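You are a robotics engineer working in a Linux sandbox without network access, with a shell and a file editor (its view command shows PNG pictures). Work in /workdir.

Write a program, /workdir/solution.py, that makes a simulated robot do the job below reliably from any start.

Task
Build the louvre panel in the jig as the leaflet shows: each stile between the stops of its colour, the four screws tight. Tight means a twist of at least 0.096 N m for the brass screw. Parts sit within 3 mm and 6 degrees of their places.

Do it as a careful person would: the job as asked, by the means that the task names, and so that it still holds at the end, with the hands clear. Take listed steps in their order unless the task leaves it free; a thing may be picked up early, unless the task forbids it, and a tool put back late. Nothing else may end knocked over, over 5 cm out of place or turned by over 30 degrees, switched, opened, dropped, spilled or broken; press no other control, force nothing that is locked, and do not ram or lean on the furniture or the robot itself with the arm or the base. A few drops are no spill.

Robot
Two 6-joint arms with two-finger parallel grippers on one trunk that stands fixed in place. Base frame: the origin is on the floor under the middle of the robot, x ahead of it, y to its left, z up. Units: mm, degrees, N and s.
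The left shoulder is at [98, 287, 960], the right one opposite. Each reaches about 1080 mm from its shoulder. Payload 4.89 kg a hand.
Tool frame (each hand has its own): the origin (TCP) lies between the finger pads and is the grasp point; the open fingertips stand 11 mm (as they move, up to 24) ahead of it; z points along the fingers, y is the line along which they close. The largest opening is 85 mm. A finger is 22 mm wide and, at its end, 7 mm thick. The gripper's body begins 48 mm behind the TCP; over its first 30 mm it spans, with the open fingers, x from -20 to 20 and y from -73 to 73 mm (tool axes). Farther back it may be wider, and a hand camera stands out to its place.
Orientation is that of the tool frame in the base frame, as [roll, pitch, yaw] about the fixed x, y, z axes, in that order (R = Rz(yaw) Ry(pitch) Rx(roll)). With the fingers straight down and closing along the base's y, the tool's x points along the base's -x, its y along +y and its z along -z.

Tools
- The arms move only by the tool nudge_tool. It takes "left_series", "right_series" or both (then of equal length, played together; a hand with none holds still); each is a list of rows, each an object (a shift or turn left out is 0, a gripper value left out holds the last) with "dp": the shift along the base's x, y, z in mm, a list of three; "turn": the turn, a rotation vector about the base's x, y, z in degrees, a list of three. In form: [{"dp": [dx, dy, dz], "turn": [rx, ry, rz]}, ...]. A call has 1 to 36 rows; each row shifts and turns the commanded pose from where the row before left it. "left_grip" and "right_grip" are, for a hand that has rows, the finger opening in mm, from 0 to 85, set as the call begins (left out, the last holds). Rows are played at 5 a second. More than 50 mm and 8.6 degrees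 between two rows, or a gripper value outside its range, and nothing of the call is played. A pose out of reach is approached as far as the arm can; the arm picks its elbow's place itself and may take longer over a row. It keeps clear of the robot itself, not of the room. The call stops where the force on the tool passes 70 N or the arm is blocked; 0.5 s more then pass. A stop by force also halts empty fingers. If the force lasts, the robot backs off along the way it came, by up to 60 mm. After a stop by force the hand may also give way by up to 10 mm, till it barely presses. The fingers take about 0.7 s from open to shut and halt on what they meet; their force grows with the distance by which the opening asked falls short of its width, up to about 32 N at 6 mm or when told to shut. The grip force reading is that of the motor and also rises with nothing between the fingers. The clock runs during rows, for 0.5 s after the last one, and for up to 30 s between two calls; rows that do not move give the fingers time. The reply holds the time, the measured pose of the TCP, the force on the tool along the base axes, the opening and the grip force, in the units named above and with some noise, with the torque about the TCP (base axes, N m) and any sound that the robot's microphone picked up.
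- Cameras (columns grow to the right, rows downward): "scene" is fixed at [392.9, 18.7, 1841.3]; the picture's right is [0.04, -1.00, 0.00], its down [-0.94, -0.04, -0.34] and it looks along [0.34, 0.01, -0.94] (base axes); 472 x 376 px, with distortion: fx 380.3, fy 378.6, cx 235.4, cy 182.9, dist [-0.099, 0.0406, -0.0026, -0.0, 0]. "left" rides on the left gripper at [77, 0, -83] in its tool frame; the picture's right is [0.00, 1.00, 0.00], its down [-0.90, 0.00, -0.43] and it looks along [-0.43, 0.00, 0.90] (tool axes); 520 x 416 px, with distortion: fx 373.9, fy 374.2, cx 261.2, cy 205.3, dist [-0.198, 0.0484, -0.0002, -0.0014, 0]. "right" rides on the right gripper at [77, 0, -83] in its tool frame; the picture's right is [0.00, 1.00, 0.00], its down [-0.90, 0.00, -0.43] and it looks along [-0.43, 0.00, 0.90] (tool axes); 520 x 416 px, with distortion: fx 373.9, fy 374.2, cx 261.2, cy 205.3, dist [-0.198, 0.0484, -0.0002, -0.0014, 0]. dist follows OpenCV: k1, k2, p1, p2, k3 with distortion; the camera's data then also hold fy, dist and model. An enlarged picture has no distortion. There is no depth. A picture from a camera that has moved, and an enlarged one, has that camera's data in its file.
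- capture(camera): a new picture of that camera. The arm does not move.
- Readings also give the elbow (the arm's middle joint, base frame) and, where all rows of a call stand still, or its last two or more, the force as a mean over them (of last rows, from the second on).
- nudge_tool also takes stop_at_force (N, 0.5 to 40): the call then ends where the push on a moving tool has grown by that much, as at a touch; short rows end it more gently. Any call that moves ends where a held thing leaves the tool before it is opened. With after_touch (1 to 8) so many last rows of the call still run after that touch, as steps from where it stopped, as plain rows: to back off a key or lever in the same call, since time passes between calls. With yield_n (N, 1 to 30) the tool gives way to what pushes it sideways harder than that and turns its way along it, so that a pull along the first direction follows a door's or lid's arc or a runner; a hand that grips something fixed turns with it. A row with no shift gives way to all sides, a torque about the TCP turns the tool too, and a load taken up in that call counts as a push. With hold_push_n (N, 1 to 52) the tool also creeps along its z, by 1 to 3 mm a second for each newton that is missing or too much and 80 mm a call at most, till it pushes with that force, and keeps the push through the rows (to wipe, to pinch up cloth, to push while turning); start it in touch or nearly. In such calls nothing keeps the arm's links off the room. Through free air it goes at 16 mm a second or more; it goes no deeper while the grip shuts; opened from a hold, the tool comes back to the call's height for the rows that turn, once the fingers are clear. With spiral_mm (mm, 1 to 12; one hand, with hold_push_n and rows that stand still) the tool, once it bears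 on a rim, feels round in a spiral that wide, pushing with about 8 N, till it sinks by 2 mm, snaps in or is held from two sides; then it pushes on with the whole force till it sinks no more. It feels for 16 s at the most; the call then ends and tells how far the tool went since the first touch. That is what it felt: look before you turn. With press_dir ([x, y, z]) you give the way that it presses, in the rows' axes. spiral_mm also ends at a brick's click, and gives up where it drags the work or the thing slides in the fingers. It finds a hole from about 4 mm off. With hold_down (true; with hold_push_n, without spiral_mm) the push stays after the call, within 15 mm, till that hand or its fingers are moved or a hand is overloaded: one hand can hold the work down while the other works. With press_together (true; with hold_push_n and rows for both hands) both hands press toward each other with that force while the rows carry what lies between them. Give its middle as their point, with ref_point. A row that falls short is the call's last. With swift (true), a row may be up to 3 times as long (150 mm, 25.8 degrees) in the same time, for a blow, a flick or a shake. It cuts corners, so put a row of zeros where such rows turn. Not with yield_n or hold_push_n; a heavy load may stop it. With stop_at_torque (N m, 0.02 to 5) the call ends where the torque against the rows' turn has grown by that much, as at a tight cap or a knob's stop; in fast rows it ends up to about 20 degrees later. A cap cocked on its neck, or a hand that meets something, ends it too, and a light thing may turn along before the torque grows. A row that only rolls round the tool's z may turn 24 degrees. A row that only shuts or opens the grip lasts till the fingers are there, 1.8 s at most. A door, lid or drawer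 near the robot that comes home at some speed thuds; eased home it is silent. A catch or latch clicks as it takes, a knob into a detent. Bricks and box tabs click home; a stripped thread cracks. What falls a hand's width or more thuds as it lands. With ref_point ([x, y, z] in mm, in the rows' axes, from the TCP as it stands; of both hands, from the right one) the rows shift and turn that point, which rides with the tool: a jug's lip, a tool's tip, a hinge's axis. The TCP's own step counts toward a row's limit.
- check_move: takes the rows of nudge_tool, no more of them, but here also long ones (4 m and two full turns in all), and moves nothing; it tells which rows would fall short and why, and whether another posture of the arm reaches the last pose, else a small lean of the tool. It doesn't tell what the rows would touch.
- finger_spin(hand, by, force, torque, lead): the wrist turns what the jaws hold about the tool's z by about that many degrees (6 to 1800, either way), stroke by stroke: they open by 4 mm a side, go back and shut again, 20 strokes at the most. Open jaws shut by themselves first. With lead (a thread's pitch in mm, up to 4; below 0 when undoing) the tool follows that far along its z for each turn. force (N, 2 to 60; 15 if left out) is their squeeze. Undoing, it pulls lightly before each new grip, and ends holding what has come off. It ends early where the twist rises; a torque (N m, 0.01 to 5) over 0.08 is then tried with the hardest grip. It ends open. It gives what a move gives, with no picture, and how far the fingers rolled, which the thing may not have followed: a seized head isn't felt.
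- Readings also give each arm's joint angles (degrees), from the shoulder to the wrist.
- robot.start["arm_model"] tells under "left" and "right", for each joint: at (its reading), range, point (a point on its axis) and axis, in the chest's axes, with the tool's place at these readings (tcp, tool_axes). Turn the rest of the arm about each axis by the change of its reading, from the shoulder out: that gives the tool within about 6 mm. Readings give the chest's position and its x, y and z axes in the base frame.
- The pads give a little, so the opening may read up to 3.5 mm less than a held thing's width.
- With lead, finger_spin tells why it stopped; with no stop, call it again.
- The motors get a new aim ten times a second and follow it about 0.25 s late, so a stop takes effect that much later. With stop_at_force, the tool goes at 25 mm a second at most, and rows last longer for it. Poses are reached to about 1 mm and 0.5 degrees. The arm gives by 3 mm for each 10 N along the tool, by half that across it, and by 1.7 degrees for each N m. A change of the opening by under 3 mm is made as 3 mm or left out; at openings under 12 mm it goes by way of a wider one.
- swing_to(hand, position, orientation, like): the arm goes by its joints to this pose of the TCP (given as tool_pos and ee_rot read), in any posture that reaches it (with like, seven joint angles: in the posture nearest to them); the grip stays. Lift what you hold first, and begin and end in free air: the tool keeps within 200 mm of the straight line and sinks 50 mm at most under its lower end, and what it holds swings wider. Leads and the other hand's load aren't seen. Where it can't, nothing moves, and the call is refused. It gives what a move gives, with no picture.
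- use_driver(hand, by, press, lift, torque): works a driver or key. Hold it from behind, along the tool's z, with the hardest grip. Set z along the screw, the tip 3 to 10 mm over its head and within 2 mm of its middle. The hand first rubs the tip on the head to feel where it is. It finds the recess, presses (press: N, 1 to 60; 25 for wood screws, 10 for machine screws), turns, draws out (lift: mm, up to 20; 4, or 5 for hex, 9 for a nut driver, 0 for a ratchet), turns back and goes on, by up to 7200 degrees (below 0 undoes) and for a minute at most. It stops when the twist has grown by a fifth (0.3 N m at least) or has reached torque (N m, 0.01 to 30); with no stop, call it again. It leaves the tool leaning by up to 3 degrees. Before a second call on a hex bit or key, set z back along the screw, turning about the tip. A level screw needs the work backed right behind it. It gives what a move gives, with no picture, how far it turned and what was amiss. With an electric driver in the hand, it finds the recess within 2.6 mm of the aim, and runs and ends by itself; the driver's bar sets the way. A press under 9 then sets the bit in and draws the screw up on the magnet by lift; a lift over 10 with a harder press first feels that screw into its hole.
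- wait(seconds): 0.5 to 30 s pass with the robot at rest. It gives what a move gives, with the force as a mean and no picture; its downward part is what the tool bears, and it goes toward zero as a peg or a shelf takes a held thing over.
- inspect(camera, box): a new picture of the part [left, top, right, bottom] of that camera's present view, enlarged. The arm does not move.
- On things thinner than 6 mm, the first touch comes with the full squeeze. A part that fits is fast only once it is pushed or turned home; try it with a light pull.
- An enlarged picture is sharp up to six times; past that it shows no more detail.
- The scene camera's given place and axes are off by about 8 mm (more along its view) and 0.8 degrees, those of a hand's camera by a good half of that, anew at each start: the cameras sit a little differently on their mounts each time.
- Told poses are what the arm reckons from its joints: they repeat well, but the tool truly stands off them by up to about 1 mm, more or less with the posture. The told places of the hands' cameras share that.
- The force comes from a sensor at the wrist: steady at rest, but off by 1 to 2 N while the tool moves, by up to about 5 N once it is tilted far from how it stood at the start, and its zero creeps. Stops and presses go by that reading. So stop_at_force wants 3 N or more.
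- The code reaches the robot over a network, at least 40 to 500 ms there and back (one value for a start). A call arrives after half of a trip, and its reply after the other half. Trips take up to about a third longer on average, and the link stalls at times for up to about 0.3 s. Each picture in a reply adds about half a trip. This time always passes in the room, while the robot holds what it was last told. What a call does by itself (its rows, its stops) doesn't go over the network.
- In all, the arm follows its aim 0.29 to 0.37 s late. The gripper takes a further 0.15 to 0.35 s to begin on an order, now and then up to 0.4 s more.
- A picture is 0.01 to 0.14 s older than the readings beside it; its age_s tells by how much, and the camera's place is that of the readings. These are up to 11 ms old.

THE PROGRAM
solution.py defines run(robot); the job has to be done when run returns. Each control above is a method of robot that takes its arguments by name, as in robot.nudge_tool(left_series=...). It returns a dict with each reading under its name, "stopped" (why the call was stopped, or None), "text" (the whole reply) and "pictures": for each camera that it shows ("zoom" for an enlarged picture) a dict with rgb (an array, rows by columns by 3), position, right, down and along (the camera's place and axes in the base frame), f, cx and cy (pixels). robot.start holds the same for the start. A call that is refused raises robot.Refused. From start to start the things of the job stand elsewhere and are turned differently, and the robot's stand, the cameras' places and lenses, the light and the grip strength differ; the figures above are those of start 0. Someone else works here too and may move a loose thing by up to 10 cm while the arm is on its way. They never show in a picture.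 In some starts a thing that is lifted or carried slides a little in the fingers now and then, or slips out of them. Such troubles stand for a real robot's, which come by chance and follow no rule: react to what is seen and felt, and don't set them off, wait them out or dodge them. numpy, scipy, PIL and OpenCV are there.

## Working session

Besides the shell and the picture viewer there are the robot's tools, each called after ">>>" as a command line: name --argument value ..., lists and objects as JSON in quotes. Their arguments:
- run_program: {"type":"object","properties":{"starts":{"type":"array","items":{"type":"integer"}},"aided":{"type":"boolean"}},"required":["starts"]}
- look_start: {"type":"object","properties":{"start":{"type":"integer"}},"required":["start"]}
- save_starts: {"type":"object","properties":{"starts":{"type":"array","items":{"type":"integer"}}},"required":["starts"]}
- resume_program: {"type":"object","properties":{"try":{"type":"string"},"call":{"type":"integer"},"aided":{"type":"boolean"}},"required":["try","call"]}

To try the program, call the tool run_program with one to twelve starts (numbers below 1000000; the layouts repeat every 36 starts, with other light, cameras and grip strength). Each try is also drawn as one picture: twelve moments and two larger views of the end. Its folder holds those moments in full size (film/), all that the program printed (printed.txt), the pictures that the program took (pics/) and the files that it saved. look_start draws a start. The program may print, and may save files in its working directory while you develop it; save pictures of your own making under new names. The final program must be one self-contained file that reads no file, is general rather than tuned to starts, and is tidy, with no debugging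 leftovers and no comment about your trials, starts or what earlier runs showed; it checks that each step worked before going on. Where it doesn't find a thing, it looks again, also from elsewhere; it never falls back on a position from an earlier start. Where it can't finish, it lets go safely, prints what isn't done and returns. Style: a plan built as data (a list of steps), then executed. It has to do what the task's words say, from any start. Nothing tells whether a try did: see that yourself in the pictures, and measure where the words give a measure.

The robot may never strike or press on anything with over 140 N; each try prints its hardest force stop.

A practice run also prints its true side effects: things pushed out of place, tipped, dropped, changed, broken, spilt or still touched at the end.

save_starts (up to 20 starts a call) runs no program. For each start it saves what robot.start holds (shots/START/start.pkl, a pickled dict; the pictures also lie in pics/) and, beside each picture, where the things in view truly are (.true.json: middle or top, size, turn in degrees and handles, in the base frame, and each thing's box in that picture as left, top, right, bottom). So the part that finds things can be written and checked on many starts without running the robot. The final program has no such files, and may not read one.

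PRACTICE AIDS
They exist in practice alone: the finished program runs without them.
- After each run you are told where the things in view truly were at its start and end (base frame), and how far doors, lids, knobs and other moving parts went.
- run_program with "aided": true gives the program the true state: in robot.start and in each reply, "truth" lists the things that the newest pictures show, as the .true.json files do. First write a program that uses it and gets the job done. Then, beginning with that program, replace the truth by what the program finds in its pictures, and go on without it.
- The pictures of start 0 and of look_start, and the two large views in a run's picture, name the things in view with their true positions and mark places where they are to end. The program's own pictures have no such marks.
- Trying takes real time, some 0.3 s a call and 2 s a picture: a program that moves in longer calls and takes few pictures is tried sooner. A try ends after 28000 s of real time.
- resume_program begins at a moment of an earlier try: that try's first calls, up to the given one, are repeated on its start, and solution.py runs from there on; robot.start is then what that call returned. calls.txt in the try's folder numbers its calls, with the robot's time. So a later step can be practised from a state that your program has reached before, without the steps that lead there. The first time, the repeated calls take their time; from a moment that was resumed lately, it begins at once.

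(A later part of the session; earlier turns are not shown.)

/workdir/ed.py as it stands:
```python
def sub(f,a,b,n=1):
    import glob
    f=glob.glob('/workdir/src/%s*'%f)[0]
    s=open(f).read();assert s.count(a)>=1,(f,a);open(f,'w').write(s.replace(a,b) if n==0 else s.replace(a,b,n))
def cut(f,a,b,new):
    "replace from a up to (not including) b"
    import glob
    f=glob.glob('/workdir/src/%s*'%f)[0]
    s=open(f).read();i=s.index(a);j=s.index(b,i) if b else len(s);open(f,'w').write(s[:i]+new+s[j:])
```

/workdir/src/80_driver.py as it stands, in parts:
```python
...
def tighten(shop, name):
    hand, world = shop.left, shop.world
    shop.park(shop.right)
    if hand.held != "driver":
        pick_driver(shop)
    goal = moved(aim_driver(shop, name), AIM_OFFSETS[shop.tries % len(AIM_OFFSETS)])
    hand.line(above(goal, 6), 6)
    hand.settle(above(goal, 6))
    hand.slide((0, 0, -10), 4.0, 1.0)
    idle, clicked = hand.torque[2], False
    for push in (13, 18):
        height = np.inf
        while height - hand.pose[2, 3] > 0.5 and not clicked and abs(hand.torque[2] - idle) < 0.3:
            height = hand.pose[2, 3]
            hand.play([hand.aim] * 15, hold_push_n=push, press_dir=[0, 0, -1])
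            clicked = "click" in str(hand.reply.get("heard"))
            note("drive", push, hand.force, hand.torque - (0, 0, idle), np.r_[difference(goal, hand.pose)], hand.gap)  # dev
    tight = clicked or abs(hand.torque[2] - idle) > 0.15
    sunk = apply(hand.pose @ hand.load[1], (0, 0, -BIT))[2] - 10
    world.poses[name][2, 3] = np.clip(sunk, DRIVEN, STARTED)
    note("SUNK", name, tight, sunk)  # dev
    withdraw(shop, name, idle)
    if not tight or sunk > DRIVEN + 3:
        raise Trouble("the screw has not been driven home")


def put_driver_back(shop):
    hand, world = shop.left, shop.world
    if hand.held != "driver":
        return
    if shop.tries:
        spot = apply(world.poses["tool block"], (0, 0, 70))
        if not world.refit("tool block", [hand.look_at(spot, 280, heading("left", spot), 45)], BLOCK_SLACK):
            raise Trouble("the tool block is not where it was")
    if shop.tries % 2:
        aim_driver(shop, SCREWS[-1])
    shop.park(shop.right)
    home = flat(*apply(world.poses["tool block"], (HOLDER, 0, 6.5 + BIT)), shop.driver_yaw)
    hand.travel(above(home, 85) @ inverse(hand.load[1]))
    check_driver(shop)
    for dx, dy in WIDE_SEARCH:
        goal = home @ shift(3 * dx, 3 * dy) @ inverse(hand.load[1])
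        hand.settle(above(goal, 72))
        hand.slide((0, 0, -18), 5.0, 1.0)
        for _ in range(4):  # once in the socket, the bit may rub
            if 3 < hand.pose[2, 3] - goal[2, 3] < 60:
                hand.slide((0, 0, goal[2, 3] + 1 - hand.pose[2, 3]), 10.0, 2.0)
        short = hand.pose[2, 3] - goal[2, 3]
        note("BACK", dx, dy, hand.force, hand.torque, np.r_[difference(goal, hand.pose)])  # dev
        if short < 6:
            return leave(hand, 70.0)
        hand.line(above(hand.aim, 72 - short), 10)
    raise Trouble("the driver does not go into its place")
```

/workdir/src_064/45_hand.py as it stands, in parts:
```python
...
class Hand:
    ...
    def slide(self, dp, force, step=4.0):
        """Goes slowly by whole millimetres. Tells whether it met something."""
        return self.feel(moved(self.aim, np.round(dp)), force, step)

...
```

```bash
cd /workdir && ls runs/064_start320/pics | head -5; python3 - <<'E'
from ed import *
sub('80','''    hand.slide((0, 0, -10), 4.0, 1.0)
    idle, clicked = hand.torque[2], False
    for push in (13, 18):
        height = np.inf
        while height''','''    met = hand.slide((0, 0, -15), 4.0, 1.0)
    idle, clicked = hand.torque[2], False
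    for push in (13, 18):
        height = np.inf
        while met and height''')
sub('80','goal[2, 3] < 60:','goal[2, 3] < 63.5:')
E
cat src/00* src/10* src/20*
```

```text
000_left.json
000_left.png
000_right.json
000_right.png
000_scene.json
"""Builds the louvre panel in its jig: stiles, rails, slats, cover beads, then the four screws."""
import contextlib
import functools
import itertools

import cv2
import numpy as np
from scipy.ndimage import gaussian_filter1d
from scipy.optimize import least_squares, linear_sum_assignment
from scipy.spatial.transform import Rotation

BENCH = 740.0  # height of the bench top
PLATE = BENCH + 12  # height of the jig's plate
BIT = 220.0  # from the electric driver's top to its tip
HOLDER = 43.0  # from the middle of the tool block to either driver
HOLE_X, HOLE_Y = 70.0, -5.0  # where a stile or a bead has its screw holes


# ---------------------------------------------------------------- geometry
# A pose is a 4 x 4 matrix. Lengths are in mm, angles in degrees.

def shift(x=0.0, y=0.0, z=0.0):
    T = np.eye(4)
    T[:3, 3] = x, y, z
    return T


def turn(x=0.0, y=0.0, z=0.0):
    """The pose that turns by the rotation vector (x, y, z)."""
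    T = np.eye(4)
    T[:3, :3] = cv2.Rodrigues(np.radians([x, y, z], dtype=float))[0]
    return T


def nudged(T, d):
    """T, shifted by d[:3] and turned by d[3:] in its own axes."""
    return T @ shift(*d[:3]) @ turn(*d[3:])


def inverse(T):
    out = np.eye(4)
    out[:3, :3] = T[:3, :3].T
    out[:3, 3] = -T[:3, :3].T @ T[:3, 3]
    return out


def apply(T, points):
    return np.asarray(points, float) @ T[:3, :3].T + T[:3, 3]


def difference(A, B):
    """The shift and the turn, both in the base's axes, that take pose A to pose B."""
    return B[:3, 3] - A[:3, 3], Rotation.from_matrix(B[:3, :3] @ A[:3, :3].T).as_rotvec(degrees=True)


def distance(A, B):
    """How far apart two poses are, as (mm, degrees)."""
    return tuple(np.linalg.norm(part) for part in difference(A, B))


def moved(T, dp=(0, 0, 0), dr=(0, 0, 0)):
    """T, shifted by dp and turned on the spot by dr, in the base's axes."""
    out = turn(*dr) @ T
    out[:3, 3] = T[:3, 3] + dp
    return out


def above(T, height):
    return shift(z=height) @ T


def between(A, B, step, angle):
    """Evenly spaced poses from A (left out) to B."""
    dp, dr = difference(A, B)
    n = int(max(1, np.ceil(np.linalg.norm(dp) / step), np.ceil(np.linalg.norm(dr) / angle)))
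    return [moved(A, dp * k / n, dr * k / n) for k in range(1, n + 1)]


def flat(x, y, z, yaw):
    return shift(x, y, z) @ turn(z=yaw)


def yaw_of(T):
    return np.degrees(np.arctan2(T[1, 0], T[0, 0]))


def tilt_of(T):
    return np.degrees(np.arccos(np.clip(T[2, 2], -1, 1)))


def unit(v):
    return np.asarray(v, float) / np.linalg.norm(v)


def upright(T):
    """The turn about a bar's length that brings the face that is now uppermost to its top."""
    return max((turn(x=roll) for roll in (0, 90, 180, 270)), key=lambda R: (T @ R)[2, 2])


def spread_out(poses, points):
    """The same points, as each of these poses places them."""
    return np.einsum("nij,mj->nmi", poses[:, :3, :3], points) + poses[:, None, :3, 3]


FINGERS_DOWN = turn(y=180)
HALF_TURNS = [np.eye(4), turn(z=180), turn(x=180), turn(y=180)]


# ---------------------------------------------------------------- shapes
# Each long part has its length along its own x, and its middle at its origin.

class Shape:
    """Edges to look for in pictures, and boxes that hide things and that the arms must miss."""

    def __init__(self, edges, boxes, piece=9.0):
        self.edges = np.array(edges, float).reshape(-1, 2, 3)
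        boxes = np.array(boxes, float).reshape(-1, 3, 2)
        self.low, self.high = boxes.min(2), boxes.max(2)
        self.size = self.high.max(0, initial=0) - self.low.min(0, initial=0)
        mids, halves = [], []
        owners = []  # dev
        for a, b in self.edges:
            length = np.linalg.norm(b - a)
            trim = min(1.5, 0.2 * length) / length
            n = max(1, round(length / piece))
            for k in range(n):
                mids.append(a + (b - a) * (trim + (1 - 2 * trim) * (k + 0.5) / n))
                halves.append((b - a) * (1 - 2 * trim) * 0.5 / n)
                owners.append(owners[-1] + (k == 0) if owners else 0)  # dev
        self.mids, self.halves = np.reshape(mids, (-1, 3)), np.reshape(halves, (-1, 3))
        self.owners = np.array(owners, int)  # dev

    def pieces(self, eye):
        """The middles and half lengths of the edge pieces that an eye at this point sees."""
        seen = self.meets(eye, self.mids, -0.15) == 1
        return self.mids[seen], self.halves[seen]

    def meets(self, eye, points, swell=0.0):
        """At what share of the way from the eye to each point the boxes, swollen by so many mm, are met; else 1."""
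        way = points - eye
        way = np.where(np.abs(way) < 1e-6, 1e-6, way)[:, None]
        a, b = (self.low - swell - eye) / way, (self.high + swell - eye) / way
        enter, leave = np.minimum(a, b).max(2), np.maximum(a, b).min(2)
        return np.where((enter < leave) & (leave > 0), enter, 1.0).min(1, initial=1.0)

    def skin(self):
        """Points along the boxes' long edges, to stand for the shape while it is carried."""
        points = []
        for low, high in zip(self.low, self.high):
            counts = np.where(high - low == (high - low).max(), (high - low) // 12 + 2, 2).astype(int)
            points += itertools.product(*map(np.linspace, low, high, counts))
        return np.array(points)


class Turned(Shape):
    """A round thing along z, given by the (radius, z) corners of its profile. Its edges are its outline."""

    def __init__(self, profile, piece):
        self.profile, self.piece = np.array(profile, float), piece
        spans = [(max(a[0], b[0]), a[1], b[1]) for a, b in zip(profile, profile[1:]) if b[1] - a[1] > 0.1]
        super().__init__([], [[(-r, r), (-r, r), (low, high)] for r, low, high in spans])

    def pieces(self, eye):
        edges, (radii, zs) = [], self.profile.T
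        for r, z in self.profile:
            edges += circle(0, 0, z, r, max(12, round(6.3 * r / self.piece)))
        for (r, low), (s, high) in zip(self.profile, self.profile[1:]):
            touch = (r + (s - r) / (high - low) * (eye[2] - low)) / max(np.hypot(*eye[:2]), 1e-6)
            for a in np.arctan2(eye[1], eye[0]) + np.array([-1, 1]) * np.arccos(np.clip(touch, -1, 1)):
                edges += [((r * np.cos(a), r * np.sin(a), low), (s * np.cos(a), s * np.sin(a), high))] * int(abs(touch) < 1)
        cut = Shape(edges, [], self.piece)
        ways = (cut.mids - eye) / np.linalg.norm(cut.mids - eye, axis=1, keepdims=True)
        spots = cut.mids[:, None] + ways[:, None] * np.linspace(-1, 1, 161)[:, None] * np.ptp(zs)
        depth = np.interp(spots[..., 2], zs, radii, 0, 0) - np.hypot(spots[..., 0], spots[..., 1])
        depth = np.minimum(depth, np.minimum(spots[..., 2] - zs[0], zs[-1] - spots[..., 2]))
        outer = depth.max(1) < 0.1
        return cut.mids[outer], cut.halves[outer]


class Rounded(Shape):
    """A shape whose first box has rounded edges. These show only where they form its outline."""
    RADIUS = 6.0

    def pieces(self, eye):
        edges, core = [], np.array([self.low[0] + self.RADIUS, self.high[0] - self.RADIUS])
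        for axis, ends in itertools.product(range(3), itertools.product((0, 1), repeat=2)):
            across = np.delete(np.arange(3), axis)
            way = eye[across] - core[ends, across]
            for a in np.arctan2(*way[::-1]) + np.array([-1, 1]) * np.arccos(min(self.RADIUS / np.hypot(*way), 1)):
                normal, edge = np.array([np.cos(a), np.sin(a)]), core.copy()
                edge[:, across] = core[ends, across] + self.RADIUS * normal
                edges += [edge] * all((normal > 0) == ends)
        outline, (mids, halves) = Shape(edges, [], 6.0), super().pieces(eye)
        return np.vstack([mids, outline.mids]), np.vstack([halves, outline.halves])


def loop(points):
    return [(points[k - 1], points[k]) for k in range(len(points))]


def rectangle(xs, ys, z):
    return loop([(xs[0], ys[0], z), (xs[1], ys[0], z), (xs[1], ys[1], z), (xs[0], ys[1], z)])


def circle(x, y, z, radius, sides=8):
    angles = (np.arange(sides) + 0.5) * 2 * np.pi / sides
    r = radius * (1 + 0.5 * (np.pi / sides) ** 2 * 0.85)
    return loop([(x + r * np.cos(a), y + r * np.sin(a), z) for a in angles])


def box_edges(xs, ys, zs):
    uprights = [((x, y, zs[0]), (x, y, zs[1])) for x in xs for y in ys]
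    return rectangle(xs, ys, zs[0]) + rectangle(xs, ys, zs[1]) + uprights


def around(*sizes):
    return [(-s / 2, s / 2) for s in sizes]


def stile_shape(side):
    """The teeth face +y. The grooves run down toward -x if side is 1, toward +x if it is -1."""
    edges = rectangle((-135, 135), (-15, 15), -18)
    edges += [((-135, -15, 18), (135, -15, 18))]
    for s in (-1, 1):
        edges += [((135 * s, -15, 18), (135 * s, 15, 18))]
        edges += [((135 * s, y, -18), (135 * s, y, 18)) for y in (-15, 15)]
        edges += rectangle((105 * s, 133 * s), (-14, 3), 18) + circle(HOLE_X * s, HOLE_Y, 18, 2.65)
        edges += [((x * s, 5, 16.7), (x * s, 15, 16.7)) for x in (113.8, 126.2)]
        edges += [((x * s, 15, -14), (x * s, 15, 16.7)) for x in (113.8, 126.2)]
        edges += [((113.8 * s, 5, 18), (126.2 * s, 5, 18))]
    mouths = np.arange(-64, 97, 32.0)
    for x in mouths:
        edges += [(((x - 6.5) * side, 5, 17), ((x - 6.5) * side, 15, 17)),
                  (((x - 6) * side, 5, 18), ((x + 2) * side, 5, 18)),
                  (((x - 7) * side, 15, 17), ((x - 30) * side, 15, -6))]
    for a, b in zip([-112.5, *(mouths + 6)], [*(mouths - 7.5), 112.5]):
        edges += [((a * side, 15, 18), (b * side, 15, 18))]
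    return Shape(edges, [around(270, 30, 36)])


def rail_shape():
    body = around(149, 30, 36)
    edges = [((-74.5, y, z), (74.5, y, z)) for y in (-15, 15) for z in (-18, 18)]
    boxes = [body]
    for s in (-1, 1):
        x, end = 74.5 * s, 84.5 * s
        boxes.append([(x, end), (-5.8, 5.8), (-14, 18)])
        edges += loop([(end, -5.8, -14), (end, 5.8, -14), (end, 5.8, 18), (end, -5.8, 18)])
        edges += [((x, -15, -18), (x, 15, -18))]
        for t in (-1, 1):
            edges += [((x, 5.8 * t, 18), (x, 15 * t, 18)), ((x, 15 * t, -18), (x, 15 * t, 18))]
            edges += [((x, 5.8 * t, z), (end, 5.8 * t, z)) for z in (-14, 18)]
    return Shape(edges, boxes)


def bead_shape():
    body = around(270, 30, 8)
    edges = box_edges(*body)[:8] + circle(-HOLE_X, HOLE_Y, 4, 3) + circle(HOLE_X, HOLE_Y, 4, 3)
    return Shape(edges, [body])


def slat_shape():
    """Standing on edge, with its thickness along y."""
    body = around(169, 6.8, 37.4)
    return Shape(box_edges(*body), [body], piece=7.0)


def jig_shape():
    """The origin is the middle of the plate's top; the red stops are on the -x side."""
    plate = [(-124.4, 124.4), (-164.3, 164.3), (-12, 0)]
    edges, boxes = rectangle(plate[0], plate[1], 0), [plate]
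    for s, t in itertools.product((-1, 1), repeat=2):
        xs, (inner, bevel, outer) = (78 * s, 118.7 * s), (136.7 * t, 140.6 * t, 152.6 * t)
        edges += [((xs[0], y, z), (xs[1], y, z))
                  for y, z in ((outer, 42), (bevel, 42), (inner, 40.5), (inner, 0), (outer, 0))]
        for x in xs:
            edges += [((x, bevel, 42), (x, outer, 42)), ((x, inner, 0), (x, outer, 0)),
                      ((x, inner, 0), (x, inner, 40.5)), ((x, outer, 0), (x, outer, 42))]
        block = [(105.5 * s, 118.5 * s), (100.2 * t, 129.3 * t), (0, 41)]
        edges += rectangle(block[0], block[1], 41)
        boxes += [[xs, (inner, outer), (0, 42)], block]
    return Shape(edges, boxes)


def comb_shape():
    """The origin is on the bench; the slats stand across it, 32 mm apart."""
    racks = [[(-100, 100), (47.4 * s, 62.6 * s), (0, 22)] for s in (-1, 1)]
    return Shape([edge for rack in racks for edge in rectangle(*rack[:2], 22)], [[(-100, 100), (-65, 65), (0, 8)], *racks])


def block(xs, ys, zs):
    return Shape([], [[xs, ys, zs]])


def plain_block(length, width, height):
    body = [*around(length, width), (0, height)]
    return Shape(box_edges(*body), [body])


def ring(radius):
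    return Shape(circle(0, 0, 0, radius, 12), [[*around(2 * radius, 2 * radius), (-1, -0.5)]])


def driver_shape():
    """The electric driver, upright, with the middle of the cross on its top at the origin."""
    edges = []
    for s in (-1, 1):
        edges += loop([(21 * s, -13, -94), (21 * s, 13, -94), (21 * s, 13, -30), (21 * s, -13, -30)])
        for swap in (slice(None), slice(None, None, -1)):
            strokes = [((1.1 * s, t * 1.1), (1.1 * s, t * 5)) for t in (-1, 1)] + [((5 * s, -1.1), (5 * s, 1.1))]
            edges += [((*a[swap], 0), (*b[swap], 0)) for a, b in strokes]
    boxes = [[(-21, 21), (-21, 21), (-108, 0)], [(-13, 13), (-34, 34), (-146, -108)], [(-3, 3), (-3, 3), (-BIT, -146)]]
    return Rounded(edges, boxes, piece=6.0)


def fingertip(gap):
    """How far the fingertips stand ahead of the TCP at this opening."""
    return np.sqrt(57.15 ** 2 - (gap / 2 - 6.1) ** 2) - 32.75


def gripper_shape(gap):
    """The pads' outline and the boxes of fingers and links, in the tool frame."""
    tip, half = fingertip(gap), gap / 2
    edges, boxes = [], []
    for s in (-1, 1):
        inner, outer = (half + 0.15) * s, (half + 6.7) * s
        edges += [((-11, inner, tip - 34), (-11, inner, tip - 5)), ((11, outer, tip - 12), (11, outer, tip - 4)),
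                  ((10, inner, tip - 3.3), (10, outer, tip - 3.3))]
        boxes += [[(-10.9, 10.9), (inner, outer), (tip - 38, tip - 4.5)],
                  [(-7, 7), (inner, outer), (tip - 38, tip)],
                  [(-7, 7), (inner, (half + 14) * s), (tip - 45, tip - 9)],
                  [(-20, 20), ((half + 1) * s, (half + 17) * s), (tip - 70, tip - 36)],
                  [(-15, 15), (inner, (half + 38) * s), (tip - 70, tip - 38)]]
    return Shape(edges, boxes, piece=4.0)


STILE = {"red": stile_shape(1), "blue": stile_shape(-1)}
RAIL, BEAD, SLAT, JIG = rail_shape(), bead_shape(), slat_shape(), jig_shape()
COMB, DRIVER, SCREW_BLOCK, TOOL_BLOCK = comb_shape(), driver_shape(), plain_block(190, 32, 15), plain_block(190, 70, 70)
SCREW = Turned([(1.8, -12), (2.4, -11), (2.4, 8.1), (4.65, 8.15), (4.65, 10.7), (3.7, 12)], 2.5)
TIP = Turned([(0.7, 0), (2.9, 6), (3, 60)], 4.0)  # the driver's bit
HOLE = ring(3)  # in a bead
```

```bash
cd /workdir && cat src/50* src/90*
```

```text
# ---------------------------------------------------------------- getting to know the bench

WOODWORK = ["red stile", "blue stile", "rail 1", "rail 2", "bead 1", "bead 2"]
SLATS = [f"slat {k}" for k in range(1, 7)]
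RIGHT_SIDE = [(20, -20), (20, -290), (20, -540)]  # the spots that show the jig and the bench to its right
GLANCES = [(0, 0), (70, 90), (-70, -90), (-70, 110), (90, -70)]  # where a search looks instead, try by try


class Shop:
    """The two hands and what they know of the bench."""

    def __init__(self, robot):
        self.robot, self.world = robot, World()
        self.left, self.right = Hand(robot, "left", self.world), Hand(robot, "right", self.world)
        self.left.other, self.right.other = self.right, self.left
        self.seated = set()  # the names of the parts that are in their places
        self.misses = {}  # how far a part was off its place the last time
        self.jig_cleared = False  # whether the jig's plate may serve to lay a part on for a while
        self.block_in_use = True  # whether screws are left in the screw block
        self.driver_yaw = 0.0  # how the driver is turned when it stands square in its block
        self.tries = 0  # how often the present step has failed

    def spot(self, x, y, z=0.0):
        """A point given in the jig's frame."""
        return apply(self.right.jig, (x, y, z))

    def park(self, hand):
        y = min(400 * SIDE[hand.side], 370 if self.right.jig is None else self.spot(0, 470)[1])  # clear of the wall
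        hand.travel_to_any([shift(x, y, z) @ FINGERS_DOWN for x, z in ((520, 1080), (480, 1140))], None if hand.load else 85.0)

    def set_up(self):
        """Finds the jig and calibrates both hand cameras on it."""
        world = self.world
        world.put("unknown", block((700, 1500), (-900, 900), (BENCH, BENCH + 260)), np.eye(4))
        self.park(self.left)
        for centre in ((800, 0), (800, -200), (800, 150), (700, 0)):
            share, jig, _ = find_jig(self.right.look_at((*centre, PLATE), 420), centre)
            if share > 0.6:
                break
        else:
            raise Trouble("the jig is not to be seen")
        self.right.jig = jig
        world.put("unknown", block((-250, 600), (-900, 900), (0, 55)), jig)
        world.put("jig", JIG, jig)
        world.put("wall", block((-900, 700), (670, 900), (-800, 1000)), jig)
        world.put("leaflet", block((150, 500), (-330, 330), (0, 260)), jig)
        world.put("tools", block((-150, 200), (430, 620), (0, 220)), jig)
        for hand in (self.right, self.left):
            self.calibrate(hand)
            self.park(hand)
        world.poses.update(dict.fromkeys(("jig", "wall", "leaflet", "tools"), self.right.jig))
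        world.drop("unknown")
        views = [self.left.look_at(self.spot(120, 250), 400), self.right.look_at(self.spot(120, -130), 400)]
        (score, foot), = Plan(views, 0, self.spot(250, 0), (200, 450)).scan(LEAFLET_FOOT, range(-40, 41, 2), 1)
        note("leaflet", score, foot)  # dev
        if score > 0.6:
            world.put("leaflet", block((-3, 150), (-216, 216), (0, 335)), foot @ turn(y=35))

    def calibrate(self, hand):
        jig, pictures, hand.tint = self.right.jig, [], np.ones(3)
        for x, y, yaw, far, gap in ((0, 0, 0, 350, 85), (-20, 110, -60, 260, 35), (-20, -110, -60, 260, 55),
                                    (-20, -110, 60, 260, 20), (-20, 110, 60, 260, 45)):
            pictures.append(hand.look_at(apply(jig, (x, y, 10)), far, yaw, grip=gap))
        _, jig, along = fit_jig(pictures[0], jig)
        for view in pictures:
            view.pose = view.told @ shift(z=along)
        hand.mount, hand.jig, quality = calibrate(pictures, jig)
        note("calibrated", hand.side, hand.mount, hand.jig, quality)  # dev
        if quality < 0.75:
            raise Trouble(f"the {hand.side} camera does not agree with the jig")
        hand.tint = tint_from(pictures[0], hand.jig)

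    def overview(self, hand, spots, far=420):
        """Views of these spots of the bench; each new try looks from a little elsewhere."""
        self.park(hand.other)
        dx, dy = GLANCES[self.tries % len(GLANCES)]
        views = [hand.look_at(self.spot(x + dx, min(y + dy, 480)), far) for x, y in spots]
        [keep("survey", view) for view in views]  # dev
        return views

    def search(self, names, views, centre, half):
        """Finds anew those of the named things that are neither in their places nor in a hand."""
        world = self.world
        loose = [name for name in names if name not in {*self.seated, self.left.held, self.right.held}]
        last = {name: world.poses.pop(name, world.lost.get(name)) for name in loose if name in {*world.poses, *world.lost}}
        for kind, group in itertools.groupby(loose, kind_of):
            group, others = list(group), world.on_bench()
            found = kind.search(views, self.spot(*centre), half, others, len(group), [last[n] for n in group if n in last])
            moves = [[min(distance(last[name], T)[0], 150) if name in last else 150 + rank for T in found]
                     for rank, name in enumerate(group)]
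            for row, column in zip(*linear_sum_assignment(moves)):
                world.put(group[row], kind.shape, found[column])
                note("found", group[row], found[column])  # dev
        world.lost.update({name: T for name, T in last.items() if name not in world.poses})

    def survey_woodwork(self):
        views = self.overview(self.right, RIGHT_SIDE)
        self.search(WOODWORK, views, (40, -260), (300, 500))
        return views

    def survey_supplies(self):
        """Finds what stands to the left of the jig: the drivers in their block, the slats, the screw block."""
        world = self.world
        views = self.overview(self.left, [(0, 290), (90, 460)])
        if self.left.held != "driver":
            views.append(self.left.look_at(self.spot(60, 500, 200), 300, tilt=25))
            self.search(["driver"], views, (50, 480), (240, 200))
        if "driver" in world.poses:
            top = world.poses["driver"]
            guesses = [flat(*top[:2, 3], BENCH, yaw_of(top) + yaw) @ shift(-HOLDER) for yaw in (0, 180)]
            fit = max((Fit(TOOL_BLOCK, T, views, (5, 5, 0, 0, 0, 12), [(DRIVER, top)]) for T in guesses), key=lambda fit: fit.share)
            note("tool block", fit.share, fit.pose)  # dev
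            if fit.share > 0.55:
                world.drop("tools")
                world.put("tool block", TOOL_BLOCK, fit.pose)
                world.put("hand driver", block((-17, 17), (-17, 17), (70, 197)), fit.pose @ shift(-HOLDER))
        self.search([*SLATS, "comb", "screw block"], views, (50, 390), (330, 240))
        if "comb" not in world.poses and all(name in world.poses and name not in self.seated for name in SLATS):
            middle = np.mean([world.poses[name][:2, 3] for name in SLATS], 0)
            world.put("comb", COMB, flat(*middle, BENCH, yaw_of(world.poses[SLATS[0]]) + 90))
        return views

    def hunt(self, hand, name, overview):
        """Finds a part that may have fallen and lie anyhow: where it was last, else where its colour shows."""
        world, shape = self.world, kind_of(name).shape
        hue, family = ("white", SLATS) if name in SLATS else ("brown", WOODWORK)
        last = [T for T in (world.poses.pop(name, None), world.lost.get(name)) if T is not None]
        alike = [(world.shapes[other], world.poses[other]) for other in family if other in world.poses]
        plan = Plan(overview, 20, self.spot(20, 200 * SIDE[hand.side]), (240, 460), 4.0, alike)
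        patches = plan.scan(outline(hue, 130, 12, 16), range(0, 180, 10), 2, 100.0)
        searched = []
        for T in [*last, *(T for score, T in patches if score > 0.2)]:
            centre = np.r_[T[:2, 3], BENCH + 30]
            if all(np.linalg.norm(centre - spot) > 70 for spot in searched):
                searched.append(centre)
                views = [hand.look_at(centre, 340, heading(hand.side, centre) + yaw, 24) for yaw in (-50, 0, 50)]
                pose = find_fallen(shape, hue, views, T, self.spot(-170, 0)[0], world.on_bench(), alike)
                [keep("hunt " + name, view, T=pose, centre=centre, world=dict(world.poses)) for view in views]  # dev
                note("HUNT", name, centre, pose)  # dev
                if pose is not None:
                    world.lost[name] = pose
                    return world.put(name, shape, pose)
        raise Trouble(f"the {name} is not to be seen")

    def locate(self, hand, name, survey):
        """The pose of a loose part, from a close look at it."""
        world, kind = self.world, kind_of(name)
        if self.tries or name not in world.poses:
            overview = survey()
            if name not in world.poses or name in world.lost or self.tries > 2:
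                self.hunt(hand, name, overview)
        T = world.poses[name]
        yaw = (yaw_of(T) + 90 * (1 + (name in WOODWORK))) % 180 - 90
        view = hand.look_at(T[:3, 3], 260, yaw, 15, (0, 180, -180, -30, 30, -60, 60, -90, 90))
        keep("pre " + name, view, T=T)  # dev
        if not world.refit(name, [view], kind.slack):
            raise Trouble(f"the {name} is not where it was")
        T = world.poses[name]
        if kind.shape in (BEAD, SLAT) and T[2, 2] < 0:
            T = T @ turn(x=180)
        world.poses[name] = bead_way_round(T, view) if kind.shape is BEAD else T
        return world.poses[name]

    def free_spots(self, length, width):
        """Poses where a bar of this size has room, the handiest first: on the jig's plate, else on the bench."""
        jig = self.right.jig
        patch = np.array([*itertools.product(np.linspace(-0.5, 0.5, 24) * (length + 16), np.linspace(-0.5, 0.5, 6) * (width + 26), [0])])

        def roomy(spots):
            room = gaps_to(spread_out(shift(z=9) @ spots, patch), np.zeros(len(patch)), self.world.on_bench())
            order = np.argsort(np.abs(spots[:, 0, 3] - jig[0, 3] + 10) / 40 - np.minimum(room, 9))
            return spots[order][room[order] > 1]

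        spots = roomy(np.array([jig @ flat(x, y, 0, 90) for x in (0, -20, 20, 40) for y in (0, -20)]))
        if self.jig_cleared and len(spots):
            return spots
        plan = Plan(self.overview(self.right, RIGHT_SIDE), 0, self.spot(20, -300), (320, 480), 3.0)
        spots = np.array([jig @ flat(x, y, BENCH - PLATE, yaw)
                          for x in range(-140, 201, 17) for y in range(-600, -190, 17) for yaw in range(0, 180, 15)])
        return roomy(spots[plan.at("green", spread_out(spots, patch)).mean(1) > 0.93])


# ---------------------------------------------------------------- the plan

def park_hands(shop):
    shop.park(shop.left)
    shop.park(shop.right)


PLAN = [
    ("find the jig", Shop.set_up),
    ("find the slats, screws and tools", Shop.survey_supplies),
    ("clear the jig", clear_jig),
    ("lay the red stile", fit_woodwork, "red stile", stile_seats, -1),
    ("lay the blue stile", fit_woodwork, "blue stile", stile_seats, 1),
    ("fit the left rail", fit_woodwork, "rail 1", rail_seats, 1),
    ("fit the right rail", fit_woodwork, "rail 2", rail_seats, -1),
    *((f"slide in {name}", fit_slat, name, y, 15 if y > -80 else 9) for name, y in zip(SLATS, range(80, -81, -32))),
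    ("lay the far bead", fit_woodwork, "bead 1", bead_seats, 1),
    ("lay the near bead", fit_woodwork, "bead 2", bead_seats, -1),
    *((f"stand {name} in its hole", fit_screw, name, *corner) for name, corner in zip(SCREWS, itertools.product((1, -1), (-1, 1)))),
    *((f"tighten {name}", tighten, name) for name in SCREWS),
    ("put the driver back", put_driver_back),
    ("clear the hands", park_hands),
]
TRIES = 8


def back_off(shop):
    """After a trouble: checks what the hands hold, and raises those that are close to something."""
    for hand in (shop.left, shop.right):
        hand.rest()
        hand.aim = hand.pose
        if not hand.held and hand.room([hand.pose], 85.0)[0] < 10:
            hand.line(moved(hand.aim, 45 * way_out(hand.aim)), 15, stop_at_force=15)


def attempt(shop, title, action, *details):
    """Does a step, trying again after a trouble. Tells whether it is done."""
    shop.world.snags.clear()
    for shop.tries in range(TRIES):
        try:
            if shop.tries:
                back_off(shop)
            action(shop, *details)
            return True
        except (Trouble, shop.robot.Refused) as trouble:
            print(f"{title}: {trouble}")
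            note("TROUBLE", title, trouble, shop.left.reply["stopped"], shop.right.reply["stopped"])  # dev
    return False


def let_go(shop):
    """Lowers what the hands still hold until it rests on something, and releases it."""
    for hand in (shop.left, shop.right):
        if hand.held == "driver":
            put_driver_back(shop)
        elif hand.held:
            hand.slide((0, 0, BENCH - hand.pose[2, 3]), 4.0)
            leave(hand)
    park_hands(shop)


def run(robot):
    shop = Shop(robot)
    for number, step in enumerate(PLAN):
        if not attempt(shop, *step):
            attempt(shop, "let go", let_go)
            print("Not done: " + "; ".join(title for title, *_ in PLAN[number:]))
            return
    print("The panel is built.")
```

```bash
cd /workdir && cat src/55*
```

```text
# ---------------------------------------------------------------- picking up and setting down

HEAVIEST = 1e-5  # the most that a part weighs, in N for each cubic mm of the box round it


def grasp_pose(width, low, offset, tilt, flip):
    """The tool's pose in a part's frame: across its y, leaning along it, the pads' lowest corner at height low."""
    lean = np.radians(tilt)
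    anchor = shift(offset, 0, low + 8 * np.cos(lean) + 11 * abs(np.sin(lean)))
    return anchor @ turn(z=flip) @ turn(y=-tilt) @ FINGERS_DOWN @ shift(z=8 - fingertip(width))


def bar_grasps(shape, T, depths, offsets, tilts, lean=0):
    """(cost, width, grasp) options across a bar that lies at this pose; the first depths and offsets are liked best."""
    R = upright(T)
    _, width, height = np.abs(shape.size @ R[:3, :3]).round()
    depths = [height - 0.9, height - 3] if height < 12 else depths
    return [(abs(tilt - lean) / 8 + abs(abs(offset) - abs(offsets[0])) / 12 + 2.5 * rank, width,
             R @ turn(z=flip) @ grasp_pose(width, height / 2 - depth, offset, tilt, 0))
            for rank, depth in enumerate(depths) for flip in (0, 180) for tilt in tilts for offset in offsets]


def choose_grasp(hand, name, options, seats, rise=60.0, T=None, limit=NO_WAY):
    """Of (cost, width, grasp) options, the best one where the part is, or at T, and at some seat: (width, opening, grasp)."""
    best, T = (limit, None), hand.world.poses[name] if T is None else T
    small = kind_of(name).shape is SCREW
    skip, floor = (name,), lying_flat(T)[2, 3] - 2 if small else 0.0
    for width in sorted({option[1] for option in options}):
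        costs, _, grasps = (np.array(part) for part in zip(*[option for option in options if option[1] == width]))
        if len(seats):
            costs = costs + np.min([hand.price(seat @ grasps, width + 4, skip, rise, floor) for seat in seats], 0)
        costs = costs + hand.world.qualms(T @ grasps)
        if small:  # nothing else may come between the closing fingers
            costs = costs + NO_WAY * (hand.room(T @ grasps, 4.0, None, (name, "other hand"), floor) < -0.5)
        for spare, extra in ((10, 0.0), (5, 1.5)):
            total = costs + extra + hand.price(T @ grasps, width + spare, skip, rise, floor)
            if total.min() < best[0]:
                best = total.min(), (width, width + spare, grasps[total.argmin()])
    note("grasp", name, best[0], *(best[1] or ()))  # dev
    return best[1]


def way_out(tool):
    """The steepest way up between the pads of a tool at this pose."""
    across = tool[:3, 1]
    return unit((0, 0, 1.001) - across * across[2])


def between_pads(measured, grasp):
    """A load's pose in the tool frame: as measured, but square and midway between the pads."""
    (x, _, z), (_, pitch, _) = difference(inverse(grasp), measured)
    return moved(inverse(grasp), (x, 0, z), (0, pitch, 0))


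def take(hand, name, choice, slack, rise=60.0, touch=False):
    """Grips a thing as chosen, after a last look from above, and lifts it.

    With touch, the thing is small: the fingers feel for the bench first, and it may turn between them."""
    if choice is None:
        raise Trouble(f"there is no way to grip the {name}")
    world, (width, opening, grasp) = hand.world, choice
    up = way_out(world.poses[name] @ grasp)
    world.snags.append(world.poses[name] @ grasp)
    hand.travel(moved(world.poses[name] @ grasp, rise * up), opening)
    view, idle = hand.look(), hand.force[2]
    twist = hand.torque  # dev
    keep("hover " + name, view, T=world.poses[name])  # dev
    if not world.refit(name, [view], slack):
        raise Trouble(f"the {name} does not show where it was")
    goal = world.poses[name] @ grasp
    hand.settle(moved(goal, np.round(rise * up)))
    if not hand.slide((4 * touch - rise) * up, 6.0) and touch:
        hand.slide((0, 0, -7), 3.0, 1.0)
    if distance(hand.pose, goal)[0] < 3.2:
        hand.grip(0)
    note("gripped", hand.gap, hand.force, np.r_[difference(goal, hand.pose)])  # dev
    if not (3.0 if touch else width - 3.5) < hand.gap < width + 3.5:
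        hand.grip(max(opening, hand.gap + 5))
        hand.line(moved(hand.aim, rise * up), 15)
        raise Trouble(f"the fingers did not close on the {name}")
    hand.held, hand.load = name, (world.shapes[name], between_pads(inverse(hand.pose) @ world.poses[name], grasp))
    world.drop(name)
    world.lost.pop(name, None)
    world.snags.pop()
    if hand.line(above(hand.aim, 15), 5) or hand.line(above(hand.aim, rise - 15), 15):
        raise Trouble(f"the {name} did not come up")
    hand.rest()
    note("weight", name, idle - hand.force[2], np.linalg.norm(twist - hand.torque))  # dev
    if idle - hand.force[2] > 1.6 + HEAVIEST * np.prod(hand.load[0].size):
        hand.slide((0, 0, -rise), 6.0, 2.0)
        world.snags.append(goal)
        leave(hand, rise)
        raise Trouble(f"something else came up with the {name}")


def fit_slid(hand, tool, views, slack):
    """The fit of a hand's load, with its tool at this pose. If need be, it is sought further down between the pads."""
    shape, held = hand.load
    best = Fit(shape, tool @ held, views, slack)
    if best.share < 0.5 or (best.support < 0.7 and shape is not SCREW):
        pinch, enough = tool @ shift(z=fingertip(hand.gap) - 5), best.share + best.support + 0.25
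        for sag, swing in itertools.product(np.arange(5) * slack[2], (0, -8, 8, -16, 16)):
            T = moved(pinch, -sag * way_out(tool), swing * tool[:3, 1]) @ inverse(pinch) @ tool @ held
            fit = Fit(shape, T, views, slack)
            if fit.share + fit.support > enough:
                best, enough = fit, fit.share + fit.support + 0.05
    return best


def check_load(hand, view, slack):
    """Brings the load's pose in the fingers up to date from a view of the hand's own camera."""
    shape, held = hand.load
    fit = fit_slid(hand, view.tool, [view], slack)
    keep("load " + hand.held, view, T=fit.pose)  # dev
    note("load", hand.gap, fit.share, fit.support, np.r_[difference(view.tool @ held, fit.pose)])  # dev
    if fit.share < 0.5:
        raise Trouble(f"the {hand.held} has shifted in the fingers")
    hand.load = shape, inverse(view.tool) @ fit.pose
    view.blinds[1] = shape, fit.pose


def best_seat(hand, seats, rise=60.0):
    """The number of the seat that the hand reaches best with its load."""
    prices = hand.price(np.array(seats) @ inverse(hand.load[1]), hand.gap + 4, rise=rise)
    if prices.min() >= NO_WAY:
        raise Trouble(f"the {hand.held} cannot be brought to its place as it is held")
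    return prices.argmin()


def lower(hand, goal, mouth):
    """Lowers the load to the goal's height, most gently between the two heights of mouth. Tells how far short it stays.

    A part that is caught at one end turns in the fingers at a light push, so a twist ends the descent too."""
    stages = (mouth[0], 6.0, 3.0), (mouth[1], 3.5, 0.5), (5, 6.0, 3.0), (-4, 6.0, 1.0)
    idle, before, short = hand.torque, np.inf, hand.pose[2, 3] - goal[2, 3]
    while 1.0 < short < before - 1.2 and np.linalg.norm(hand.torque - idle) < 0.25:
        height, force, step = next(stage for stage in stages if short > stage[0] + 2)
        met = hand.slide((0, 0, height - short), force, step)
        before, short = short, hand.pose[2, 3] - goal[2, 3]
        note("down", met, hand.force, hand.torque - idle, np.r_[difference(goal, hand.pose)])  # dev
    return short


def leave(hand, rise=60.0):
    """Lets go of the load where it stands, and draws the fingers off it."""
    shape, held = hand.load
    hand.world.put(hand.held, shape, hand.pose @ held)
    hand.release(hand.gap + 6)
    hand.line(moved(hand.aim, rise * way_out(hand.aim)), 15)


def set_down(hand, rests):
    """Sets the load down gently at the first of these poses that it can be brought to."""
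    hand.travel_to_any(shift(z=60) @ np.array(rests[:6]) @ inverse(hand.load[1]))
    if not hand.slide((0, 0, -52), 4.0):
        hand.slide((0, 0, -14), 3.0, 1.0)
    note("set down", hand.held, hand.force, hand.pose @ hand.load[1])  # dev
    leave(hand)


def pass_on(giver, width, grasp):
    """The other hand takes the giver's load with this grasp, and the giver draws back."""
    taker, (shape, held) = giver.other, giver.load
    T = giver.pose @ held
    goal = T @ grasp
    taker.travel(goal @ shift(z=-36), width + 15)
    taker.settle(goal @ shift(z=-36))
    if not taker.slide(goal[:3, 3] - taker.pose[:3, 3], 4.0):
        taker.settle(goal)
        taker.grip(0)
    note("taken over", taker.gap, taker.force, taker.torque, np.r_[difference(goal, taker.pose)])  # dev
    if abs(taker.gap - width) > 3:
        taker.grip(width + 15)
        taker.line(taker.aim @ shift(z=-36))
        raise Trouble(f"the {taker.side} hand did not get the {giver.held}")
    taker.held, taker.load = giver.held, (shape, between_pads(inverse(taker.pose) @ T, grasp))
    giver.release(round(giver.gap) + 15)
    giver.line(giver.aim @ shift(z=-60), 20)


# ---------------------------------------------------------------- stiles, rails and beads

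GRIP_SLACK = (1.5, 3, 1, 0.3, 0.3, 1)
LOAD_SLACK = (6, 0.4, 5, 0.4, 6, 0.4)
SEARCH = [(0, 0), (-1, 0), (1, 0), (0, 1), (0, -1), (0, 0), (-2, 0), (2, 0)]  # the shifts tried where a part does not go in
WIDE_SEARCH = [*SEARCH, (1, 1), (-1, -1), (1, -1), (-1, 1), (0, 2), (0, -2)]


def woodwork_grasps(shape, T, depths=(25, 18, 12), reach=3):
    offsets = np.array(sorted(range(-reach, reach + 1), key=abs)) * 0.08 * shape.size[0]
    return bar_grasps(shape, T, depths, offsets, range(-40, 41, 8))


def rests_for(shop, shape, T):
    """Poses on free spots for a bar, with the face up that is uppermost at this pose."""
    R = upright(T)
    length, width, height = np.abs(shape.size @ R[:3, :3])
    rests = [spot @ flat(0, 0, height / 2, yaw) @ inverse(R) for spot in shop.free_spots(length, width) for yaw in (0, 180)]
    if not rests:
        raise Trouble("there is no room to lay the part down")
    return np.array(rests)


def push_along(hand, name):
    """With the shut fingertips, pushes a bar that lies close beside something along its length, so that an end comes free."""
    world, options = hand.world, []
    shape, T = world.shapes[name], world.poses[name]
    skin = apply(T, shape.skin)
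    bottom = skin[:, 2].min()
    for way in (T[:3, 0] * (1, 1, 0), T[:3, 0] * (-1, -1, 0)):
        room = gaps_to((skin + 55 * way)[None], np.zeros(len(skin)), world.things(skip=(name,)), bottom + 2)[0]
        cost = 3 * max(-room, 0) + NO_WAY * (apply(inverse(hand.jig), T[:3, 3] + 55 * way)[0] < -130)
        behind = flat(*(T[:3, 3] - (shape.size[0] / 2 + 25) * way)[:2], bottom + 3, yaw_of(T))
        ways = [*itertools.product((0, -5, 5, -10, 10), range(-30, 31, 10), range(0, 360, 90))]
        starts = np.array([behind @ shift(0, aside, abs(lean) / 5) @ turn(y=lean) @ turn(z=spin) for aside, lean, spin in ways])
        starts = starts @ FINGERS_DOWN @ shift(z=-fingertip(0))
        costs = np.max([hand.price(shift(*far * way) @ starts, 0.0, (name,)) for far in (0, 25, 50, 70)], 0)
        costs += cost + np.abs(ways) @ (0.4, 0.125, 0)
        options.append((costs.min(), starts[costs.argmin()], way))
    cost, start, way = min(options, key=lambda option: option[0])
    note("PUSH", cost, start, way)  # dev
    if cost < NO_WAY:
        hand.travel(above(start, 60), 0.0)
        if not hand.slide((0, 0, -60), 4.0):
            hand.slide(70 * way, 8.0)
        hand.line(moved(hand.aim, (0, 0, 60) - 10 * way), 15)
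        world.lost[name] = shift(*45 * way) @ T


def lay_aside(shop, hand, name, seats=()):
    """Lays a part on a free spot, if possible on one from where it can be brought to one of the seats."""
    shape = kind_of(name).shape
    T = FINGERS_DOWN @ hand.load[1] if hand.held else shop.world.poses[name]
    rests = rests_for(shop, shape, T)
    if not hand.held:
        choice = choose_grasp(hand, name, woodwork_grasps(shape, T, (18, 12), 5), ())
        if choice is None:
            push_along(hand, name)
        take(hand, name, choice, GRIP_SLACK)
    prices = hand.price(rests @ inverse(hand.load[1]), hand.gap + 6) + np.linspace(0, 3, len(rests))
    rests = rests[np.argsort(prices)[:np.sum(prices < NO_WAY)]]
    if len(seats):
        options = woodwork_grasps(shape, np.eye(4), (18,))
        tried = rests[::max(1, len(rests) // 60)][:40]
        rests = [*itertools.islice((T for T in tried if choose_grasp(hand, name, options, seats, T=T)), 3), *rests]
    set_down(hand, rests)


def turn_over(shop, name):
    """Gives a bar that lies on its side or its back a quarter turn: the left hand takes it by its other faces and lays it down.

    One that cannot be gripped near its middle is only moved into the open."""
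    left, right, world, shape = shop.left, shop.right, shop.world, kind_of(name).shape
    R = upright(world.poses[name])
    options = bar_grasps(shape, world.poses[name], (18, 12), (-25, 25, -35, 35, -15, 15), range(-40, 41, 8))
    choice = choose_grasp(right, name, options, ())
    if choice is None:
        return lay_aside(shop, right, name)
    take(right, name, choice, GRIP_SLACK)
    pinch, width = apply(inverse(right.load[1]), (0, 0, 15))[0], abs(shape.size @ R[:3, 2])
    options = [(right.jig @ flat(-20, 0, 90, yaw) @ inverse(R @ turn(x=roll / 2)),
                R @ turn(x=roll) @ grasp_pose(width, 0, pinch - np.copysign(60, pinch), 0, flip))
               for roll in (-90, 90) if (R @ turn(x=roll))[2, 2] > -0.5 for yaw in range(0, 360, 15) for flip in (0, 180)]
    places, grasps = (np.array(part) for part in zip(*options))
    costs = right.price(places @ inverse(right.load[1]), 70.0) + left.price(places @ grasps, 70.0) + (places @ grasps)[:, 0, 0]
    note("TURN", costs.min(), places[costs.argmin()], grasps[costs.argmin()])  # dev
    right.travel(places[costs.argmin()] @ inverse(right.load[1]))
    check_load(right, right.look(), LOAD_SLACK)
    pass_on(right, width, grasps[costs.argmin()])
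    shop.park(right)
    lay_aside(shop, left, name)
    world.lost[name] = world.poses[name]
    shop.park(left)


def pick_woodwork(shop, name, seats):
    hand = shop.right
    for _ in range(5):
        T = shop.locate(hand, name, shop.survey_woodwork)
        if upright(T)[2, 2] < 0.5:
            turn_over(shop, name)
            continue
        choice = choose_grasp(hand, name, woodwork_grasps(kind_of(name).shape, T), seats)
        if choice is not None:
            return take(hand, name, choice, GRIP_SLACK)
        lay_aside(shop, hand, name, seats)
    raise Trouble(f"the {name} does not come to lie where it can be taken")


def clear_jig(shop):
    """Looks for the woodwork, and moves what lies on the jig to the bench."""
    hand, world = shop.right, shop.world
    if hand.held:
        lay_aside(shop, hand, hand.held)
    overview = shop.survey_woodwork()
    for name in WOODWORK:
        if name not in world.poses:
            shop.hunt(hand, name, overview)
    for name in WOODWORK:
        if np.all(np.abs(apply(inverse(hand.jig) @ world.poses[name], world.shapes[name].skin)[:, :2]) < (118, 150), 1).any():
            shop.locate(hand, name, shop.survey_woodwork)
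            lay_aside(shop, hand, name)
    shop.jig_cleared = True


def between_stiles(shop, y, z):
    """The pose midway between the stiles as they lie, at y along the panel and z over the plate."""
    near, far = (apply(shop.world.poses[name], (x, 5, 0))[:2] for name, x in (("red stile", -y), ("blue stile", y)))
    return flat(*(near + far) / 2, PLATE + z, np.degrees(np.arctan2(*(far - near)[::-1])))


def stile_seats(shop, side):
    return [shop.right.jig @ flat(90 * side, 0, 18, 90 * side)]


def rail_seats(shop, side):
    return [between_stiles(shop, 120 * side, 18) @ turn(z=flip) for flip in (0, 180)]


def bead_seats(shop, side):
    return [shop.world.poses["blue stile" if side > 0 else "red stile"] @ shift(z=22)]


def view_panel(shop, y=0.0, stiles=True):
    """Looks down on the panel at y and, unless told not to, brings the stiles' poses up to date."""
    view = shop.right.look_at(shop.spot(0, y, 30), 300)
    keep("panel", view)  # dev
    for name in sorted(shop.seated & {"red stile", "blue stile"}) if stiles else ():
        shop.world.refit(name, [view], (2, 1, 2, 0.2, 0.2, 0.5))
    return view


def panel_offset(shop, view):
    """How far off its known place the panel shows from here. What the hand holds shows just as far off."""
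    world, offsets = shop.world, [(np.inf, np.zeros(3))]
    for name in ("red stile", "blue stile"):
        fit = Fit(world.shapes[name], world.poses[name], [view], (2, 1.5, 2, 0.3, 0.3, 0.2), world.things(skip=(name,)))
        note("offset", name, fit.share, fit.spread, difference(world.poses[name], fit.pose)[0])  # dev
        if fit.share > 0.6:
            offsets.append((fit.spread[0], difference(world.poses[name], fit.pose)[0]))
    return shift(*min(offsets, key=lambda offset: offset[0])[1])


def snug_down(hand, goal, out, mouth):
    """Lowers a stile or a bead a little inboard, then brings it against the jig's outer stops. Tells how far short it stays."""
    hand.settle(above(moved(goal, -2 * out), hand.pose[2, 3] - goal[2, 3]))
    short = lower(hand, goal, mouth)
    if short > 4.5:
        return short
    hand.line(above(hand.aim, 2), 2)
    hand.slide(5 * out, 3.0, 0.5)
    note("against", hand.force, np.r_[difference(goal, hand.pose)])  # dev
    return lower(hand, goal, mouth)


def miss_of(T, seat, reach):
    """How far a part's two ends, so far from its middle, are off their places."""
    ends = [(-reach, 0, 0), (reach, 0, 0)]
    return apply(T, ends) - apply(seat, ends)


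def fit_woodwork(shop, name, seats_of, side):
    hand, world = shop.right, shop.world
    for holder in (hand, shop.left):
        if holder.held:
            shop.park(holder.other)
            lay_aside(shop, holder, name, seats_of(shop, side) if holder is hand else ())
    shop.park(shop.left)
    pick_woodwork(shop, name, seats_of(shop, side))
    way = best_seat(hand, seats_of(shop, side))
    seat = seats_of(shop, side)[way]
    along, out = seat[:3, 0], -seat[:3, 1]
    for dx, dy in SEARCH:
        hand.travel(above(seat @ inverse(hand.load[1]), 62))
        view = hand.look()
        check_load(hand, view, LOAD_SLACK)
        best_seat(hand, [seat])
        if seats_of is rail_seats:
            goal = panel_offset(shop, view) @ seat @ shift(dx, dy) @ inverse(hand.load[1])
            hand.settle(above(goal, 62))
            short = lower(hand, goal, (39, 28))
        else:
            goal = seat @ shift(1.5 * dx - shop.misses.get(name, 0.0), dy) @ inverse(hand.load[1])
            short = snug_down(hand, goal, out, (46, 38) if seats_of is stile_seats else (11, 4))
        if short < 2.2:
            break
        hand.line(above(hand.aim, 62 - short), 10)
    else:
        raise Trouble(f"the {name} does not go down into its place")
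    leave(hand)
    view = view_panel(shop, stiles=seats_of is not bead_seats)
    if not world.refit(name, [view], (4, 3, 2, 0.5, 1, 1.5)):
        raise Trouble(f"the {name} is not to be seen in its place")
    miss = miss_of(world.poses[name], seats_of(shop, side)[way], HOLE_X)
    note("MISS", name, miss.ravel())  # dev
    allowed = 1.5 + 0.15 * shop.tries if seats_of is bead_seats else 2.3
    if abs(miss.mean(0) @ along) > allowed or np.abs(miss).max() > 2.5:
        shop.misses[name] = shop.misses.get(name, 0.0) + np.clip(0.7 * miss.mean(0) @ along, -1, 1)
        raise Trouble(f"the {name} is not quite in its place")
    shop.seated.add(name)
```

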